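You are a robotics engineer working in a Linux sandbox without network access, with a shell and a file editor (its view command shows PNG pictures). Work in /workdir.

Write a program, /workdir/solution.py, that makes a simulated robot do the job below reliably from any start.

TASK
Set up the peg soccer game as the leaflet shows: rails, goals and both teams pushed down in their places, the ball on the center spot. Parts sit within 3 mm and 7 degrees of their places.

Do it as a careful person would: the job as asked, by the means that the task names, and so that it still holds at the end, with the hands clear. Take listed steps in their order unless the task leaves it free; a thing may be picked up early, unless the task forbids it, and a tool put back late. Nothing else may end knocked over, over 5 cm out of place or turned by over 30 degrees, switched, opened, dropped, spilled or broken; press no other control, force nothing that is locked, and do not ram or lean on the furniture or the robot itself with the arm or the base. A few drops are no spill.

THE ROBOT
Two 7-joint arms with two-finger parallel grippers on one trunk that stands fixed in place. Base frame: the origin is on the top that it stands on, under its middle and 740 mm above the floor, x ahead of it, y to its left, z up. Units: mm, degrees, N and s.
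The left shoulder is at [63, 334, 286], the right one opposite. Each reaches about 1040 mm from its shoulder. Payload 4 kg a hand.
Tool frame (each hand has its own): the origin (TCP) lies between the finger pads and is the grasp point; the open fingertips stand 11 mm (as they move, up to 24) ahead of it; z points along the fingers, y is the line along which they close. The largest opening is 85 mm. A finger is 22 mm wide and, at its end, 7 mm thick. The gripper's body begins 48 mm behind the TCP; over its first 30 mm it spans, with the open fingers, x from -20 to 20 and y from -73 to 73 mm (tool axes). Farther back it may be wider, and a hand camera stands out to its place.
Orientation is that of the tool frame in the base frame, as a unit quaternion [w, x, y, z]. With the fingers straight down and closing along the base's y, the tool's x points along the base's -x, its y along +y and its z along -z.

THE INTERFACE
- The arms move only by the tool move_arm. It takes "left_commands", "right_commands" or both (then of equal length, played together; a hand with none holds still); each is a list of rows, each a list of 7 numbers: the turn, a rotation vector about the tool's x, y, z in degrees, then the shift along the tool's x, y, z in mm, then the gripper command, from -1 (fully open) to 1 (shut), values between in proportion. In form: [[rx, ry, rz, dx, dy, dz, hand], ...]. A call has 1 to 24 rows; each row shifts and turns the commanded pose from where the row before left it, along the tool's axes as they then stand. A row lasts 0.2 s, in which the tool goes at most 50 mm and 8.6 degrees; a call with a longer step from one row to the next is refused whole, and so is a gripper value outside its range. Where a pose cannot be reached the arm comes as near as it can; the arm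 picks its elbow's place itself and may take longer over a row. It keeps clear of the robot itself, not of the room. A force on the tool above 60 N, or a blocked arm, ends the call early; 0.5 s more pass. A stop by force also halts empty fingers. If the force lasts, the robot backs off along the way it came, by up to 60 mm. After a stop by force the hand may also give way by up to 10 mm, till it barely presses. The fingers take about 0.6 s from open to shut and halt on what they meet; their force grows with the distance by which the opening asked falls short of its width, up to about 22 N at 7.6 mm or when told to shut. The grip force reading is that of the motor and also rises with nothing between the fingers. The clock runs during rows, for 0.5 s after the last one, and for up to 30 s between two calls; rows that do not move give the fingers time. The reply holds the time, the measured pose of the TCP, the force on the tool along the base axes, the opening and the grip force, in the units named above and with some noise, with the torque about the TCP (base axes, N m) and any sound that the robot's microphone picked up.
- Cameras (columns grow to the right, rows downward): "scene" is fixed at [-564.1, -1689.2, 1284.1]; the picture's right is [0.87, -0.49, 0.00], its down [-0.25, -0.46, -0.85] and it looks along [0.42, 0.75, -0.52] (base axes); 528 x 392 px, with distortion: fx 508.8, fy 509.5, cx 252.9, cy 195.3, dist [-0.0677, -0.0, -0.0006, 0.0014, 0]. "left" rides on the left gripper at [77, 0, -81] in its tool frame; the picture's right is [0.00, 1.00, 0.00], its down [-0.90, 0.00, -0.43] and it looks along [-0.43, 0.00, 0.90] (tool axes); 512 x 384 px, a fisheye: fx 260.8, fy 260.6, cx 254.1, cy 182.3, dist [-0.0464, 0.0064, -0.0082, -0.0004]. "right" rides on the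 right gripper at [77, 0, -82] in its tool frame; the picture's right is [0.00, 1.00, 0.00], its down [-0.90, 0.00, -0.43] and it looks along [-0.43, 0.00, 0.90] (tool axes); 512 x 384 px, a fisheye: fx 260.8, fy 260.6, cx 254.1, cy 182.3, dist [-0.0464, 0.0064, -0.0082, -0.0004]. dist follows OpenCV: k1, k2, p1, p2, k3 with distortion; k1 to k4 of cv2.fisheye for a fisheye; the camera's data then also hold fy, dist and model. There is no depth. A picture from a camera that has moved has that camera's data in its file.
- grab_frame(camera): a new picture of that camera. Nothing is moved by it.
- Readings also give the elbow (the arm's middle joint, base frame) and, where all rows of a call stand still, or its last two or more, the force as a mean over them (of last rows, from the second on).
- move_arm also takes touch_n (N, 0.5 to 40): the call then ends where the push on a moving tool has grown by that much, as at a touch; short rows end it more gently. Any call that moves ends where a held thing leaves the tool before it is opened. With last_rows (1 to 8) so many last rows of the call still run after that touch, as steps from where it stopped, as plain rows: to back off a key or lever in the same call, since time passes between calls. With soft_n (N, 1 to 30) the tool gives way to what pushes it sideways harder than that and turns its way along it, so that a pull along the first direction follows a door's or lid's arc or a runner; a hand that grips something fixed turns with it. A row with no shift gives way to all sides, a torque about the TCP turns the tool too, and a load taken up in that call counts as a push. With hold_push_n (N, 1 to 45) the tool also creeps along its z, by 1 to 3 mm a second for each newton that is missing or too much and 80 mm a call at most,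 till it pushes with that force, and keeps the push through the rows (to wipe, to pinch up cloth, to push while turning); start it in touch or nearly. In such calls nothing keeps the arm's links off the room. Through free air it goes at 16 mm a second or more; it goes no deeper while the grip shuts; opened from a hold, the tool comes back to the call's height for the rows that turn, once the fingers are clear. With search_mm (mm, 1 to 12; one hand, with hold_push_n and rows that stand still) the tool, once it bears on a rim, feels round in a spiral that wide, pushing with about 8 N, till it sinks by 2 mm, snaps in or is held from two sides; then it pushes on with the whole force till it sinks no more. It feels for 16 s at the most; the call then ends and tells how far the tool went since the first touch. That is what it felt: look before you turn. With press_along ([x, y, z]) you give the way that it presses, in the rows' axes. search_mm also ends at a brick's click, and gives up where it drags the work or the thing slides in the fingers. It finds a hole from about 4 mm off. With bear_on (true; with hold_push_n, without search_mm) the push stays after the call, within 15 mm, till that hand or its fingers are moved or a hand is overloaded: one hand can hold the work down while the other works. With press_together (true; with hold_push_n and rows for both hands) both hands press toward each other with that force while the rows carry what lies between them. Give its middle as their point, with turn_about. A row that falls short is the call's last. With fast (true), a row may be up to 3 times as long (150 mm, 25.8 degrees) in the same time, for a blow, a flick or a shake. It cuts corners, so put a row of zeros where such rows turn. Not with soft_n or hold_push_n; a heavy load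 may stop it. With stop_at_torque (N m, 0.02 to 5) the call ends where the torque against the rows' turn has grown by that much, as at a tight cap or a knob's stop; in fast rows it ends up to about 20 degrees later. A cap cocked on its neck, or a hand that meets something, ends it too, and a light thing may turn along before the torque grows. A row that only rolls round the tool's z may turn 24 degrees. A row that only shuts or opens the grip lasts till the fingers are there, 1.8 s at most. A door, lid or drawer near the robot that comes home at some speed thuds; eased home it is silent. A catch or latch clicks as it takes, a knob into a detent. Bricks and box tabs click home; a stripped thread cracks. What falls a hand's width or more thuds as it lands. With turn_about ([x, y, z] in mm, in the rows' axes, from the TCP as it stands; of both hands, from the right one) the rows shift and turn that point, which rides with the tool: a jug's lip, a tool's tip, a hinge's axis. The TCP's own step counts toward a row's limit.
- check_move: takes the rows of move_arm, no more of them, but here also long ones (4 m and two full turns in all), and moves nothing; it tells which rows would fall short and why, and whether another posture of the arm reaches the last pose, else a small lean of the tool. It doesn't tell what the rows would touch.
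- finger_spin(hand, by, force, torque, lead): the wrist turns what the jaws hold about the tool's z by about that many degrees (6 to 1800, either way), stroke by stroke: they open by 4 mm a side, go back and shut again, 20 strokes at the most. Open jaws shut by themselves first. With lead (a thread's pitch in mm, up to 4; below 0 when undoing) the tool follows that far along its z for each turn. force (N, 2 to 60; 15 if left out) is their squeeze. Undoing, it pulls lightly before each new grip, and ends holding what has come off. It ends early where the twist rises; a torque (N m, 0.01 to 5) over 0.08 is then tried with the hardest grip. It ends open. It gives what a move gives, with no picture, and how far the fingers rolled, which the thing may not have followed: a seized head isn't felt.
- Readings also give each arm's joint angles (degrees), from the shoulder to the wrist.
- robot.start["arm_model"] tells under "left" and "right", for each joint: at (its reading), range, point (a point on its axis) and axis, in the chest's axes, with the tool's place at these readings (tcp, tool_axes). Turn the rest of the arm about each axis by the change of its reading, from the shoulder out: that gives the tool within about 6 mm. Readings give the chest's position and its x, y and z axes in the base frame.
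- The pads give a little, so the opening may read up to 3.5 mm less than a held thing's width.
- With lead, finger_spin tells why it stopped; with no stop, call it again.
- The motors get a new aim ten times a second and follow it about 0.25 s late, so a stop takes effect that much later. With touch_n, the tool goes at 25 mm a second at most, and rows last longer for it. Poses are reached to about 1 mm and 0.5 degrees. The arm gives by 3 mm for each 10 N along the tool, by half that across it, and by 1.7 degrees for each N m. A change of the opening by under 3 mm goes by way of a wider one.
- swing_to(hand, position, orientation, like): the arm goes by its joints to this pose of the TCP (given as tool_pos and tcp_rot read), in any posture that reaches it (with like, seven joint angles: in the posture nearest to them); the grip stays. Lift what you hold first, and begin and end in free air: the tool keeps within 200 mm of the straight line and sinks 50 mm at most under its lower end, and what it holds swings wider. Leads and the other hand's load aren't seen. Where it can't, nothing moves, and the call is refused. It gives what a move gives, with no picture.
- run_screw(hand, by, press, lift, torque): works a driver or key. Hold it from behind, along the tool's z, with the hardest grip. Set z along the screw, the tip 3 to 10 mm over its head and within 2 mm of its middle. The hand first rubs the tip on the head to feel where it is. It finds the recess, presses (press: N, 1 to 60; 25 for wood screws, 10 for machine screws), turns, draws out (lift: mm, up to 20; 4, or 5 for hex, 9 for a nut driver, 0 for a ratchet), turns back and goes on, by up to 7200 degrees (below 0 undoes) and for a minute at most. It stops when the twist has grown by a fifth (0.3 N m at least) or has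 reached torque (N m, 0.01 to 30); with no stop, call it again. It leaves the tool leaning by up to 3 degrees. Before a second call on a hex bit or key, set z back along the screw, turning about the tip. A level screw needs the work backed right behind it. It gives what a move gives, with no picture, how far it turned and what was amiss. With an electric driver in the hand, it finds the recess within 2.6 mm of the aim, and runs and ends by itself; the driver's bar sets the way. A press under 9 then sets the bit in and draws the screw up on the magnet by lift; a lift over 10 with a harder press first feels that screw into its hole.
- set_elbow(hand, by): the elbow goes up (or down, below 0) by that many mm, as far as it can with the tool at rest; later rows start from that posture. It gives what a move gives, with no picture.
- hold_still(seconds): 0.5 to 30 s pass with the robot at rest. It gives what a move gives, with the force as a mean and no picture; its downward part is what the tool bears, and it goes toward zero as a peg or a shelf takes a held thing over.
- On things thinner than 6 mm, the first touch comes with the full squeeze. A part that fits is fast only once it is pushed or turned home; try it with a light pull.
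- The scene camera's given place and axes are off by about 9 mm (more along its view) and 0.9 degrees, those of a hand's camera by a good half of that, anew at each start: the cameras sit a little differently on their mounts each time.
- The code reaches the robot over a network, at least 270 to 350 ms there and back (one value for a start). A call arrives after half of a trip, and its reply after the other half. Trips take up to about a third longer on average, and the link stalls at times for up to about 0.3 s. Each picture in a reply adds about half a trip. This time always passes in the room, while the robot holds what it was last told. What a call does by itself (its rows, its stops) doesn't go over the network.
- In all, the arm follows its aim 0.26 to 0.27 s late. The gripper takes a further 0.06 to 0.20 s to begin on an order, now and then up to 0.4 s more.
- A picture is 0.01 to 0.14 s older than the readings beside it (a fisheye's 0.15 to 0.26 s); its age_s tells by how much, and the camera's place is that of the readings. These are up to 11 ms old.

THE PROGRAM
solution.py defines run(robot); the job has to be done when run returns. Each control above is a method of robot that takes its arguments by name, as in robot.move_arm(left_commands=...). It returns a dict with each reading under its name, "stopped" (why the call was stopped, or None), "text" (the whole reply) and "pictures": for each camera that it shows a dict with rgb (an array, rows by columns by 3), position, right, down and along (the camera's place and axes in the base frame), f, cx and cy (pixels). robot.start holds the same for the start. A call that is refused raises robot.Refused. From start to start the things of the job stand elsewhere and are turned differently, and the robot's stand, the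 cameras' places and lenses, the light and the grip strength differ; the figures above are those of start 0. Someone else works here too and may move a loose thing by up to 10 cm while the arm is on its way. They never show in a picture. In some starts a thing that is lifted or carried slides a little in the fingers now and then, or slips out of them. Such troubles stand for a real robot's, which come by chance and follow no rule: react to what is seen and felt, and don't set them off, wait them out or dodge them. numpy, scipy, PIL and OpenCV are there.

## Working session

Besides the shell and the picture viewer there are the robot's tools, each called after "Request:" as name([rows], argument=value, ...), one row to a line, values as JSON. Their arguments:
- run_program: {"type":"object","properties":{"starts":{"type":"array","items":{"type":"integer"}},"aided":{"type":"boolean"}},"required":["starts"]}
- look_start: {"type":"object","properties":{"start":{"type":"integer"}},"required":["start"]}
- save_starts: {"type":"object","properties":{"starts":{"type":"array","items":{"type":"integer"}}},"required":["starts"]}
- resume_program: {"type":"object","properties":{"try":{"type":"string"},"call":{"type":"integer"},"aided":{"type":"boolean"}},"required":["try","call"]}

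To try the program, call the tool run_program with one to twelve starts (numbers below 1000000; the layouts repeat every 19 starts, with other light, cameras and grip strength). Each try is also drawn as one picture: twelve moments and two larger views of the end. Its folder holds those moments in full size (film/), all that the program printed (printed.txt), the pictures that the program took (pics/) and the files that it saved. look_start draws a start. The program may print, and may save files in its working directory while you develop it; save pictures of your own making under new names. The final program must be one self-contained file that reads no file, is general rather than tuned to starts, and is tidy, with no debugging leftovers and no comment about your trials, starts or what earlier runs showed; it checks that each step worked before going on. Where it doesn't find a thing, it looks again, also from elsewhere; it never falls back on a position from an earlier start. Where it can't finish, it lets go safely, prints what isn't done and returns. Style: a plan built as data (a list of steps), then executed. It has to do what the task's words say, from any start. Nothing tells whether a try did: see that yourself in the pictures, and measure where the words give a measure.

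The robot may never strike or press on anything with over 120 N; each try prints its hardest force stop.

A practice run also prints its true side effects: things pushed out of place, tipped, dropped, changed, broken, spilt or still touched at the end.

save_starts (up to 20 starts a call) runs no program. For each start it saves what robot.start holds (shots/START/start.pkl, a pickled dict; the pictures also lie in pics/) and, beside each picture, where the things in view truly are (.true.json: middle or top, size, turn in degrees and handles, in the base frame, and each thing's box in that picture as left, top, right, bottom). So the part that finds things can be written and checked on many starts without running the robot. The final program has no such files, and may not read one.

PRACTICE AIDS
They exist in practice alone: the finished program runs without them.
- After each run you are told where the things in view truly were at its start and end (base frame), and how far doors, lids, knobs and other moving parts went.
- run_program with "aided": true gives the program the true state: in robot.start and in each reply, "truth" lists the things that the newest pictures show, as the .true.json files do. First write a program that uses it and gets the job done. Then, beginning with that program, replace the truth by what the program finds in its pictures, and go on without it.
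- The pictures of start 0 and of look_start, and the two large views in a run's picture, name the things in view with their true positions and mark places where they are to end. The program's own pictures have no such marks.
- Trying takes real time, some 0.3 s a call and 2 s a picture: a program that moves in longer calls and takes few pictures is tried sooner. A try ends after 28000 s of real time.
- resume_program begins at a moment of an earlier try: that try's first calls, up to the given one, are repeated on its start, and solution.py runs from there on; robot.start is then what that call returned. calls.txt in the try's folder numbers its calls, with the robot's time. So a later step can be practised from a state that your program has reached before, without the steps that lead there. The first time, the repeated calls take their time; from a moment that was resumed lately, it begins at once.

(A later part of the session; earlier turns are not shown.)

Request:
run_program(starts=[24,106,108,115,104,102,110,112])

```text
start 24: the program ran to its end; ended at 4608 s after 2083 calls; force stops 0; side effects: red peg1 on the floor; picture: runs/023_start24/film.png
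truly, at the start (base frame, mm): long rail middle [339.0, 267.0, 27.0], turned -1.0 degrees; end rail middle [337.0, 199.0, 20.0], turned -1.0 degrees; white goal middle [290.0, -259.0, 40.0], turned -90.0 degrees; red peg player middle [456.0, -383.0, 27.0], turned -170.0 degrees; red peg player middle [515.0, -320.0, 9.0], turned -180.0 degrees; red peg player middle [499.0, -169.0, 27.0], turned -35.0 degrees; red peg player middle [317.0, -320.0, 27.0], turned 41.0 degrees; long rail middle [339.0, 301.0, 27.0], turned -1.0 degrees; end rail middle [338.0, 233.0, 20.0], turned -1.0 degrees; white goal middle [290.0, -211.0, 40.0], turned -90.0 degrees; blue peg player middle [371.0, -355.0, 27.0], turned -146.0 degrees; blue peg player middle [196.0, -7.0, 27.0], turned -163.0 degrees; blue peg player middle [473.0, -327.0, 27.0], turned -104.0 degrees; blue peg player middle [494.0, -3.0, 27.0], turned 57.0 degrees; white wooden ball middle [243.0, -99.0, 10.0], turned 30.0 degrees; peg soccer leaflet middle [629.0, -5.0, 133.0], turned -90.0 degrees
truly, at the end (base frame, mm): long rail middle [466.0, -389.0, 7.0], turned -92.0 degrees; end rail middle [337.0, 199.0, 20.0], turned -1.0 degrees; white goal middle [290.0, -259.0, 40.0], turned -90.0 degrees; red peg player middle [518.0, -319.0, 9.0], turned -174.0 degrees; red peg player middle [499.0, -169.0, 27.0], turned -35.0 degrees; red peg player middle [317.0, -320.0, 27.0], turned 41.0 degrees; long rail middle [450.0, -5.0, 29.0], turned -90.0 degrees; end rail middle [338.0, 233.0, 20.0], turned -1.0 degrees; white goal middle [290.0, -211.0, 40.0], turned -90.0 degrees; blue peg player middle [371.0, -355.0, 27.0], turned -146.0 degrees; blue peg player middle [196.0, -7.0, 27.0], turned -163.0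 degrees; blue peg player middle [505.0, -353.0, 9.0], turned -153.0 degrees; blue peg player middle [494.0, -3.0, 27.0], turned 57.0 degrees; white wooden ball middle [243.0, -99.0, 10.0], turned 30.0 degrees; soccer pitch middle [365.0, -5.0, 9.0], turned -90.0 degrees; peg soccer leaflet middle [629.0, -5.0, 133.0], turned -90.0 degrees
Stopped: the long rail at the near side cannot be set.
Not done: long rail at the near side, end rail at the red end, end rail at the blue end, goal at the red end, goal at the blue end, red player at (0, 85), red player at (-48, 20), red player at (48, 60), red player at (0, -40), blue player at (0, -85), blue player at (-48, -60), blue player at (48, -20), blue player at (0, 40), ball on the center spot

start 106: the program ran to its end; ended at 1280 s after 641 calls; force stops 0; side effects: none; picture: runs/023_start106/film.png
truly, at the start (base frame, mm): long rail middle [390.0, 245.0, 27.0], turned 1.0 degrees; end rail middle [391.0, 177.0, 20.0], turned 1.0 degrees; white goal middle [290.0, -309.0, 40.0], turned -90.0 degrees; red peg player middle [494.0, -126.0, 27.0], turned 79.0 degrees; red peg player middle [403.0, -390.0, 27.0], turned 21.0 degrees; red peg player middle [506.0, -173.0, 27.0], turned 96.0 degrees; red peg player middle [567.0, -335.0, 27.0], turned 122.0 degrees; long rail middle [390.0, 279.0, 27.0], turned 1.0 degrees; end rail middle [391.0, 211.0, 20.0], turned 1.0 degrees; white goal middle [290.0, -261.0, 40.0], turned -90.0 degrees; blue peg player middle [561.0, -396.0, 27.0], turned 82.0 degrees; blue peg player middle [502.0, 22.0, 27.0], turned -41.0 degrees; blue peg player middle [205.0, -40.0, 27.0], turned -60.0 degrees; blue peg player middle [134.0, -285.0, 27.0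], turned -97.0 degrees; white wooden ball middle [343.0, -372.0, 10.0], turned 116.0 degrees; peg soccer leaflet middle [629.0, -55.0, 133.0], turned -90.0 degrees
truly, at the end (base frame, mm): long rail middle [450.0, -54.0, 29.0], turned 90.0 degrees; end rail middle [365.0, 80.0, 34.0], turned 0.0 degrees; white goal middle [365.0, -170.0, 42.0], turned -90.0 degrees; red peg player middle [365.0, 30.0, 34.0], turned -176.0 degrees; red peg player middle [365.0, -95.0, 34.0], turned 81.0 degrees; red peg player middle [317.0, -35.0, 34.0], turned -179.0 degrees; red peg player middle [413.0, 6.0, 34.0], turned 165.0 degrees; long rail middle [280.0, -54.0, 29.0], turned -90.0 degrees; end rail middle [365.0, -189.0, 34.0], turned 0.0 degrees; white goal middle [365.0, 60.0, 42.0], turned -90.0 degrees; blue peg player middle [365.0, -15.0, 34.0], turned 105.0 degrees; blue peg player middle [317.0, -115.0, 34.0], turned -38.0 degrees; blue peg player middle [365.0, -140.0, 34.0], turned -124.0 degrees; blue peg player middle [413.0, -75.0, 34.0], turned 98.0 degrees; white wooden ball middle [365.0, -55.0, 27.0], turned 164.0 degrees; catch cup middle [255.0, 595.0, 9.0], turned -90.0 degrees
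The game is set up.

start 108: the program ran to its end; ended at 1677 s after 780 calls; force stops 0; side effects: none; picture: runs/023_start108/film.png
truly, at the start (base frame, mm): long rail middle [378.0, 295.0, 27.0], turned -1.0 degrees; end rail middle [377.0, 227.0, 20.0], turned -1.0 degrees; white goal middle [290.0, -259.0, 40.0], turned -90.0 degrees; red peg player middle [203.0, -32.0, 27.0], turned -85.0 degrees; red peg player middle [152.0, -274.0, 27.0], turned 28.0 degrees; red peg player middle [545.0, -261.0, 27.0], turned 16.0 degrees; red peg player middle [296.0, -336.0, 27.0], turned -140.0 degrees; long rail middle [378.0, 329.0, 27.0], turned -1.0 degrees; end rail middle [377.0, 261.0, 20.0], turned -1.0 degrees; white goal middle [290.0, -211.0, 40.0], turned -90.0 degrees; blue peg player middle [406.0, -349.0, 27.0], turned 75.0 degrees; blue peg player middle [166.0, 22.0, 27.0], turned 74.0 degrees; blue peg player middle [91.0, -115.0, 27.0], turned 17.0 degrees; blue peg player middle [229.0, 5.0, 27.0], turned -151.0 degrees; white wooden ball middle [152.0, -207.0, 10.0], turned 59.0 degrees; peg soccer leaflet middle [629.0, -5.0, 133.0], turned -90.0 degrees
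truly, at the end (base frame, mm): long rail middle [450.0, -5.0, 29.0], turned 90.0 degrees; end rail middle [365.0, 130.0, 34.0], turned 0.0 degrees; white goal middle [365.0, -120.0, 42.0], turned 90.0 degrees; red peg player middle [365.0, 80.0, 34.0], turned 164.0 degrees; red peg player middle [238.0, -64.0, 9.0], turned -89.0 degrees; red peg player middle [545.0, -261.0, 27.0], turned 16.0 degrees; red peg player middle [296.0, -336.0, 27.0], turned -140.0 degrees; long rail middle [280.0, -5.0, 29.0], turned -90.0 degrees; end rail middle [365.0, -140.0, 34.0], turned 0.0 degrees; white goal middle [364.0, 110.0, 42.0], turned -90.0 degrees; blue peg player middle [406.0, -349.0, 27.0], turned 75.0 degrees; blue peg player middle [166.0, 22.0, 27.0], turned 74.0 degrees; blue peg player middle [91.0, -115.0, 27.0], turned 17.0 degrees; blue peg player middle [229.0, 5.0, 27.0], turned -151.0 degrees; white wooden ball middle [152.0, -207.0, 10.0], turned 59.0 degrees; catch cup middle [255.0, 645.0, 9.0], turned -90.0 degrees
Stopped: the red player at (-48, 20) cannot be set.
Not done: red player at (-48, 20), red player at (48, 60), red player at (0, -40), blue player at (0, -85), blue player at (-48, -60), blue player at (48, -20), blue player at (0, 40), ball on the center spot

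start 115: the program ran to its end; ended at 2128 s after 1088 calls; force stops 0; side effects: none; picture: runs/023_start115/film.png
truly, at the start (base frame, mm): long rail middle [350.0, 255.0, 27.0], turned 6.0 degrees; end rail middle [357.0, 187.0, 20.0], turned 6.0 degrees; white goal middle [290.0, -259.0, 40.0], turned -90.0 degrees; red peg player middle [333.0, -384.0, 27.0], turned -58.0 degrees; red peg player middle [231.0, -334.0, 27.0], turned 134.0 degrees; red peg player middle [382.0, -339.0, 27.0], turned -152.0 degrees; red peg player middle [574.0, -299.0, 27.0], turned -32.0 degrees; long rail middle [346.0, 289.0, 27.0], turned 6.0 degrees; end rail middle [353.0, 221.0, 20.0], turned 6.0 degrees; white goal middle [290.0, -211.0, 40.0], turned -90.0 degrees; blue peg player middle [443.0, -320.0, 9.0], turned 1.0 degrees; blue peg player middle [153.0, -170.0, 27.0], turned -131.0 degrees; blue peg player middle [288.0, -355.0, 27.0], turned -114.0 degrees; blue peg player middle [159.0, -49.0, 27.0], turned -5.0 degrees; white wooden ball middle [221.0, -133.0, 10.0], turned 140.0 degrees; soccer pitch middle [365.0, -5.0, 9.0], turned -90.0 degrees
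truly, at the end (base frame, mm): long rail middle [450.0, -5.0, 29.0], turned 90.0 degrees; end rail middle [365.0, 130.0, 34.0], turned 0.0 degrees; white goal middle [366.0, -120.0, 42.0], turned -90.0 degrees; red peg player middle [317.0, 15.0, 34.0], turned 11.0 degrees; red peg player middle [365.0, -45.0, 34.0], turned 156.0 degrees; red peg player middle [365.0, 80.0, 34.0], turned 164.0 degrees; red peg player middle [413.0, 55.0, 34.0], turned 6.0 degrees; long rail middle [280.0, -5.0, 29.0], turned -90.0 degrees; end rail middle [364.0, -140.0, 34.0], turned 0.0 degrees; white goal middle [364.0, 110.0, 42.0], turned -90.0 degrees; blue peg player middle [413.0, -25.0, 34.0], turned 30.0 degrees; blue peg player middle [317.0, -65.0, 34.0], turned -134.0 degrees; blue peg player middle [365.0, 35.0, 34.0], turned -57.0 degrees; blue peg player middle [365.0, -90.0, 34.0], turned 6.0 degrees; white wooden ball middle [365.0, -5.0, 27.0], turned 154.0 degrees; catch cup middle [255.0, 645.0, 9.0], turned -90.0 degrees
The game is set up.

start 104: the program ran to its end; ended at 1636 s after 730 calls; force stops 0; side effects: none; picture: runs/023_start104/film.png
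truly, at the start (base frame, mm): long rail middle [284.0, -58.0, 27.0], turned 1.0 degrees; end rail middle [285.0, -126.0, 20.0], turned 1.0 degrees; white goal middle [240.0, -609.0, 40.0], turned -90.0 degrees; red peg player middle [281.0, -692.0, 27.0], turned 50.0 degrees; red peg player middle [241.0, -667.0, 27.0], turned -2.0 degrees; red peg player middle [167.0, -461.0, 27.0], turned 77.0 degrees; red peg player middle [449.0, -334.0, 27.0], turned -114.0 degrees; long rail middle [283.0, -24.0, 27.0], turned 1.0 degrees; end rail middle [284.0, -92.0, 20.0], turned 1.0 degrees; white goal middle [240.0, -561.0, 40.0], turned -90.0 degrees; blue peg player middle [549.0, -632.0, 27.0], turned 113.0 degrees; blue peg player middle [98.0, -574.0, 27.0], turned -167.0 degrees; blue peg player middle [56.0, -613.0, 27.0], turned -132.0 degrees; blue peg player middle [140.0, -523.0, 27.0], turned -72.0 degrees; white wooden ball middle [168.0, -405.0, 10.0], turned -165.0 degrees; long spacer middle [420.0, 39.0, 40.0], turned -90.0 degrees
truly, at the end (base frame, mm): long rail middle [400.0, -356.0, 29.0], turned 90.0 degrees; end rail middle [316.0, -221.0, 34.0], turned 0.0 degrees; white goal middle [240.0, -609.0, 40.0], turned -90.0 degrees; red peg player middle [281.0, -692.0, 27.0], turned 50.0 degrees; red peg player middle [241.0, -667.0, 27.0], turned -2.0 degrees; red peg player middle [167.0, -461.0, 27.0], turned 77.0 degrees; red peg player middle [449.0, -334.0, 27.0], turned -114.0 degrees; long rail middle [230.0, -355.0, 29.0], turned -90.0 degrees; end rail middle [83.0, -215.0, 3.0], turned 0.0 degrees; white goal middle [240.0, -561.0, 40.0], turned -90.0 degrees; blue peg player middle [549.0, -632.0, 27.0], turned 113.0 degrees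; blue peg player middle [98.0, -574.0, 27.0], turned -167.0 degrees; blue peg player middle [56.0, -613.0, 27.0], turned -132.0 degrees; blue peg player middle [140.0, -523.0, 27.0], turned -72.0 degrees; white wooden ball middle [168.0, -405.0, 10.0], turned -165.0 degrees; team stand middle [315.0, -585.0, 8.0], turned -90.0 degrees
Stopped: the end rail at the blue end cannot be set.
Not done: end rail at the blue end, goal at the red end, goal at the blue end, red player at (0, 85), red player at (-48, 20), red player at (48, 60), red player at (0, -40), blue player at (0, -85), blue player at (-48, -60), blue player at (48, -20), blue player at (0, 40), ball on the center spot

start 102: the program ran to its end; ended at 1538 s after 690 calls; force stops 0; side effects: none; picture: runs/023_start102/film.png
truly, at the start (base frame, mm): long rail middle [353.0, 272.0, 27.0], turned -4.0 degrees; end rail middle [348.0, 204.0, 20.0], turned -4.0 degrees; white goal middle [290.0, -259.0, 40.0], turned -90.0 degrees; red peg player middle [283.0, -345.0, 27.0], turned 156.0 degrees; red peg player middle [180.0, -38.0, 27.0], turned -68.0 degrees; red peg player middle [409.0, -352.0, 27.0], turned -73.0 degrees; red peg player middle [140.0, -94.0, 27.0], turned -27.0 degrees; long rail middle [355.0, 306.0, 27.0], turned -4.0 degrees; end rail middle [350.0, 238.0, 20.0], turned -4.0 degrees; white goal middle [290.0, -211.0, 40.0], turned -90.0 degrees; blue peg player middle [490.0, -211.0, 32.0], turned -90.0 degrees; blue peg player middle [526.0, -325.0, 27.0], turned 31.0 degrees; blue peg player middle [476.0, -361.0, 27.0], turned -71.0 degrees; blue peg player middle [515.0, -366.0, 27.0], turned -102.0 degrees; white wooden ball middle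 [293.0, -174.0, 10.0], turned 15.0 degrees; soccer pitch middle [365.0, -5.0, 9.0], turned -90.0 degrees
truly, at the end (base frame, mm): long rail middle [450.0, -4.0, 29.0], turned -90.0 degrees; end rail middle [365.0, 130.0, 34.0], turned 0.0 degrees; white goal middle [365.0, -120.0, 42.0], turned -90.0 degrees; red peg player middle [365.0, -45.0, 34.0], turned -153.0 degrees; red peg player middle [365.0, 80.0, 34.0], turned 45.0 degrees; red peg player middle [413.0, 55.0, 34.0], turned -16.0 degrees; red peg player middle [317.0, 15.0, 34.0], turned -24.0 degrees; long rail middle [280.0, -5.0, 29.0], turned -90.0 degrees; end rail middle [365.0, -139.0, 34.0], turned 0.0 degrees; white goal middle [365.0, 110.0, 42.0], turned -90.0 degrees; blue peg player middle [365.0, -90.0, 34.0], turned -51.0 degrees; blue peg player middle [317.0, -65.0, 34.0], turned 127.0 degrees; blue peg player middle [365.0, 35.0, 34.0], turned -138.0 degrees; blue peg player middle [413.0, -25.0, 34.0], turned -82.0 degrees; white wooden ball middle [365.0, -5.0, 27.0], turned 33.0 degrees; marble run base middle [365.0, 645.0, 123.0], turned -90.0 degrees
The game is set up.

start 110: the program ran to its end; ended at 1095 s after 570 calls; force stops 0; side effects: end rail1 is still touched; picture: runs/023_start110/film.png
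truly, at the start (base frame, mm): long rail middle [386.0, 270.0, 27.0], turned 3.0 degrees; end rail middle [389.0, 202.0, 20.0], turned 3.0 degrees; white goal middle [267.0, -265.0, 40.0], turned -87.0 degrees; red peg player middle [617.0, -262.0, 27.0], turned -180.0 degrees; red peg player middle [426.0, -346.0, 27.0], turned -47.0 degrees; red peg player middle [234.0, -374.0, 27.0], turned -36.0 degrees; red peg player middle [133.0, -178.0, 27.0], turned 96.0 degrees; long rail middle [384.0, 304.0, 27.0], turned 3.0 degrees; end rail middle [387.0, 236.0, 20.0], turned 3.0 degrees; white goal middle [265.0, -217.0, 40.0], turned -87.0 degrees; blue peg player middle [212.0, -66.0, 27.0], turned 163.0 degrees; blue peg player middle [100.0, -44.0, 27.0], turned -162.0 degrees; blue peg player middle [206.0, 37.0, 27.0], turned 75.0 degrees; blue peg player middle [147.0, 83.0, 27.0], turned 97.0 degrees; white wooden ball middle [502.0, -17.0, 10.0], turned -64.0 degrees; peg soccer leaflet middle [629.0, -5.0, 133.0], turned -90.0 degrees
truly, at the end (base frame, mm): long rail middle [450.0, -6.0, 29.0], turned 90.0 degrees; end rail middle [388.0, -18.0, 146.0], turned 165.0 degrees; white goal middle [267.0, -265.0, 40.0], turned -87.0 degrees; red peg player middle [617.0, -262.0, 27.0], turned -180.0 degrees; red peg player middle [426.0, -346.0, 27.0], turned -47.0 degrees; red peg player middle [234.0, -374.0, 27.0], turned -36.0 degrees; red peg player middle [133.0, -178.0, 27.0], turned 96.0 degrees; long rail middle [280.0, -5.0, 29.0], turned -90.0 degrees; end rail middle [388.0, 237.0, 20.0], turned 3.0 degrees; white goal middle [265.0, -217.0, 40.0], turned -87.0 degrees; blue peg player middle [212.0, -66.0, 27.0], turned 163.0 degrees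; blue peg player middle [100.0, -44.0, 27.0], turned -162.0 degrees; blue peg player middle [206.0, 37.0, 27.0], turned 75.0 degrees; blue peg player middle [147.0, 83.0, 27.0], turned 97.0 degrees; white wooden ball middle [502.0, -17.0, 10.0], turned -64.0 degrees; soccer pitch middle [365.0, -5.0, 9.0], turned -90.0 degrees
Stopped: the end rail at the red end cannot be set.
Not done: end rail at the red end, end rail at the blue end, goal at the red end, goal at the blue end, red player at (0, 85), red player at (-48, 20), red player at (48, 60), red player at (0, -40), blue player at (0, -85), blue player at (-48, -60), blue player at (48, -20), blue player at (0, 40), ball on the center spot

start 112: the program ran to its end; ended at 1572 s after 735 calls; force stops 0; side effects: none; picture: runs/023_start112/film.png
truly, at the start (base frame, mm): long rail middle [377.0, 259.0, 27.0], turned 5.0 degrees; end rail middle [383.0, 191.0, 20.0], turned 5.0 degrees; white goal middle [290.0, -259.0, 40.0], turned -90.0 degrees; red peg player middle [319.0, -339.0, 27.0], turned 108.0 degrees; red peg player middle [73.0, -119.0, 27.0], turned -97.0 degrees; red peg player middle [99.0, -20.0, 27.0], turned 117.0 degrees; red peg player middle [148.0, -42.0, 27.0], turned 3.0 degrees; long rail middle [374.0, 293.0, 27.0], turned 5.0 degrees; end rail middle [380.0, 225.0, 20.0], turned 5.0 degrees; white goal middle [290.0, -211.0, 40.0], turned -90.0 degrees; blue peg player middle [493.0, 135.0, 27.0], turned -75.0 degrees; blue peg player middle [508.0, -309.0, 27.0], turned -13.0 degrees; blue peg player middle [102.0, -160.0, 27.0], turned -26.0 degrees; blue peg player middle [355.0, -335.0, 27.0], turned 0.0 degrees; white wooden ball middle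 [404.0, -293.0, 10.0], turned 115.0 degrees; peg soccer leaflet middle [629.0, -5.0, 133.0], turned -90.0 degrees
truly, at the end (base frame, mm): long rail middle [452.0, -5.0, 29.0], turned -90.0 degrees; end rail middle [368.0, 130.0, 34.0], turned 0.0 degrees; white goal middle [366.0, -120.0, 42.0], turned -91.0 degrees; red peg player middle [367.0, -45.0, 34.0], turned 152.0 degrees; red peg player middle [320.0, 16.0, 34.0], turned -56.0 degrees; red peg player middle [368.0, 80.0, 34.0], turned 19.0 degrees; red peg player middle [416.0, 55.0, 34.0], turned 137.0 degrees; long rail middle [282.0, -5.0, 29.0], turned -90.0 degrees; end rail middle [366.0, -140.0, 34.0], turned 0.0 degrees; white goal middle [368.0, 110.0, 42.0], turned -90.0 degrees; blue peg player middle [415.0, -25.0, 34.0], turned -98.0 degrees; blue peg player middle [367.0, 35.0, 34.0], turned 40.0 degrees; blue peg player middle [319.0, -65.0, 34.0], turned 22.0 degrees; blue peg player middle [367.0, -90.0, 34.0], turned 93.0 degrees; white wooden ball middle [367.0, -5.0, 27.0], turned 158.0 degrees; catch cup middle [255.0, 645.0, 9.0], turned -90.0 degrees
The game is set up.
```

```bash
cd /workdir; ls; wc -l src/*.py; ls runs | tail -20; cat inject.txt
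```

```text
__pycache__
build.sh
cam.py
core.py
dev.py
e1.py
e10.py
e11.py
e2.py
e3.py
e4.py
e5.py
e6.py
e7.py
e8.py
e9.py
ed.py
exp.py
exp.txt
fake.py
inhand.py
inject.txt
kit.py
lint.py
mont.py
moved.py
off.py
offs.py
pics
runs
shots
showlog.py
solution.py
src
src_014
start0
summ.py
summ.txt
t10.py
t11.py
t12.py
t13.py
t14.py
t15.py
t16.py
t2.py
t3.py
t4.py
t5.py
t6.py
t7.py
t8.py
t9.py
t_fallen.py
t_find.py
t_leaf.py
t_leaf2.py
t_pitch.py
t_plan.py
t_plan2.py
t_vol.py
tr.py
tv.sh
v
   244 src/a_base.py
   331 src/b_view.py
   493 src/c_parts.py
   219 src/d_arm.py
   152 src/e_room.py
   212 src/f_cell.py
   427 src/g_handle.py
   278 src/h_plan.py
    13 src/z_dbg.py
  2369 total
021_start19
021_start20
021_start22
021_start24
021_start26
021_start28
021_start29
021_start30
021_start32
021_start33
021_start35
021_start37
023_start102
023_start104
023_start106
023_start108
023_start110
023_start112
023_start115
023_start24
dict(player=0.22,ball=0.6,most=3,seed=2)
```

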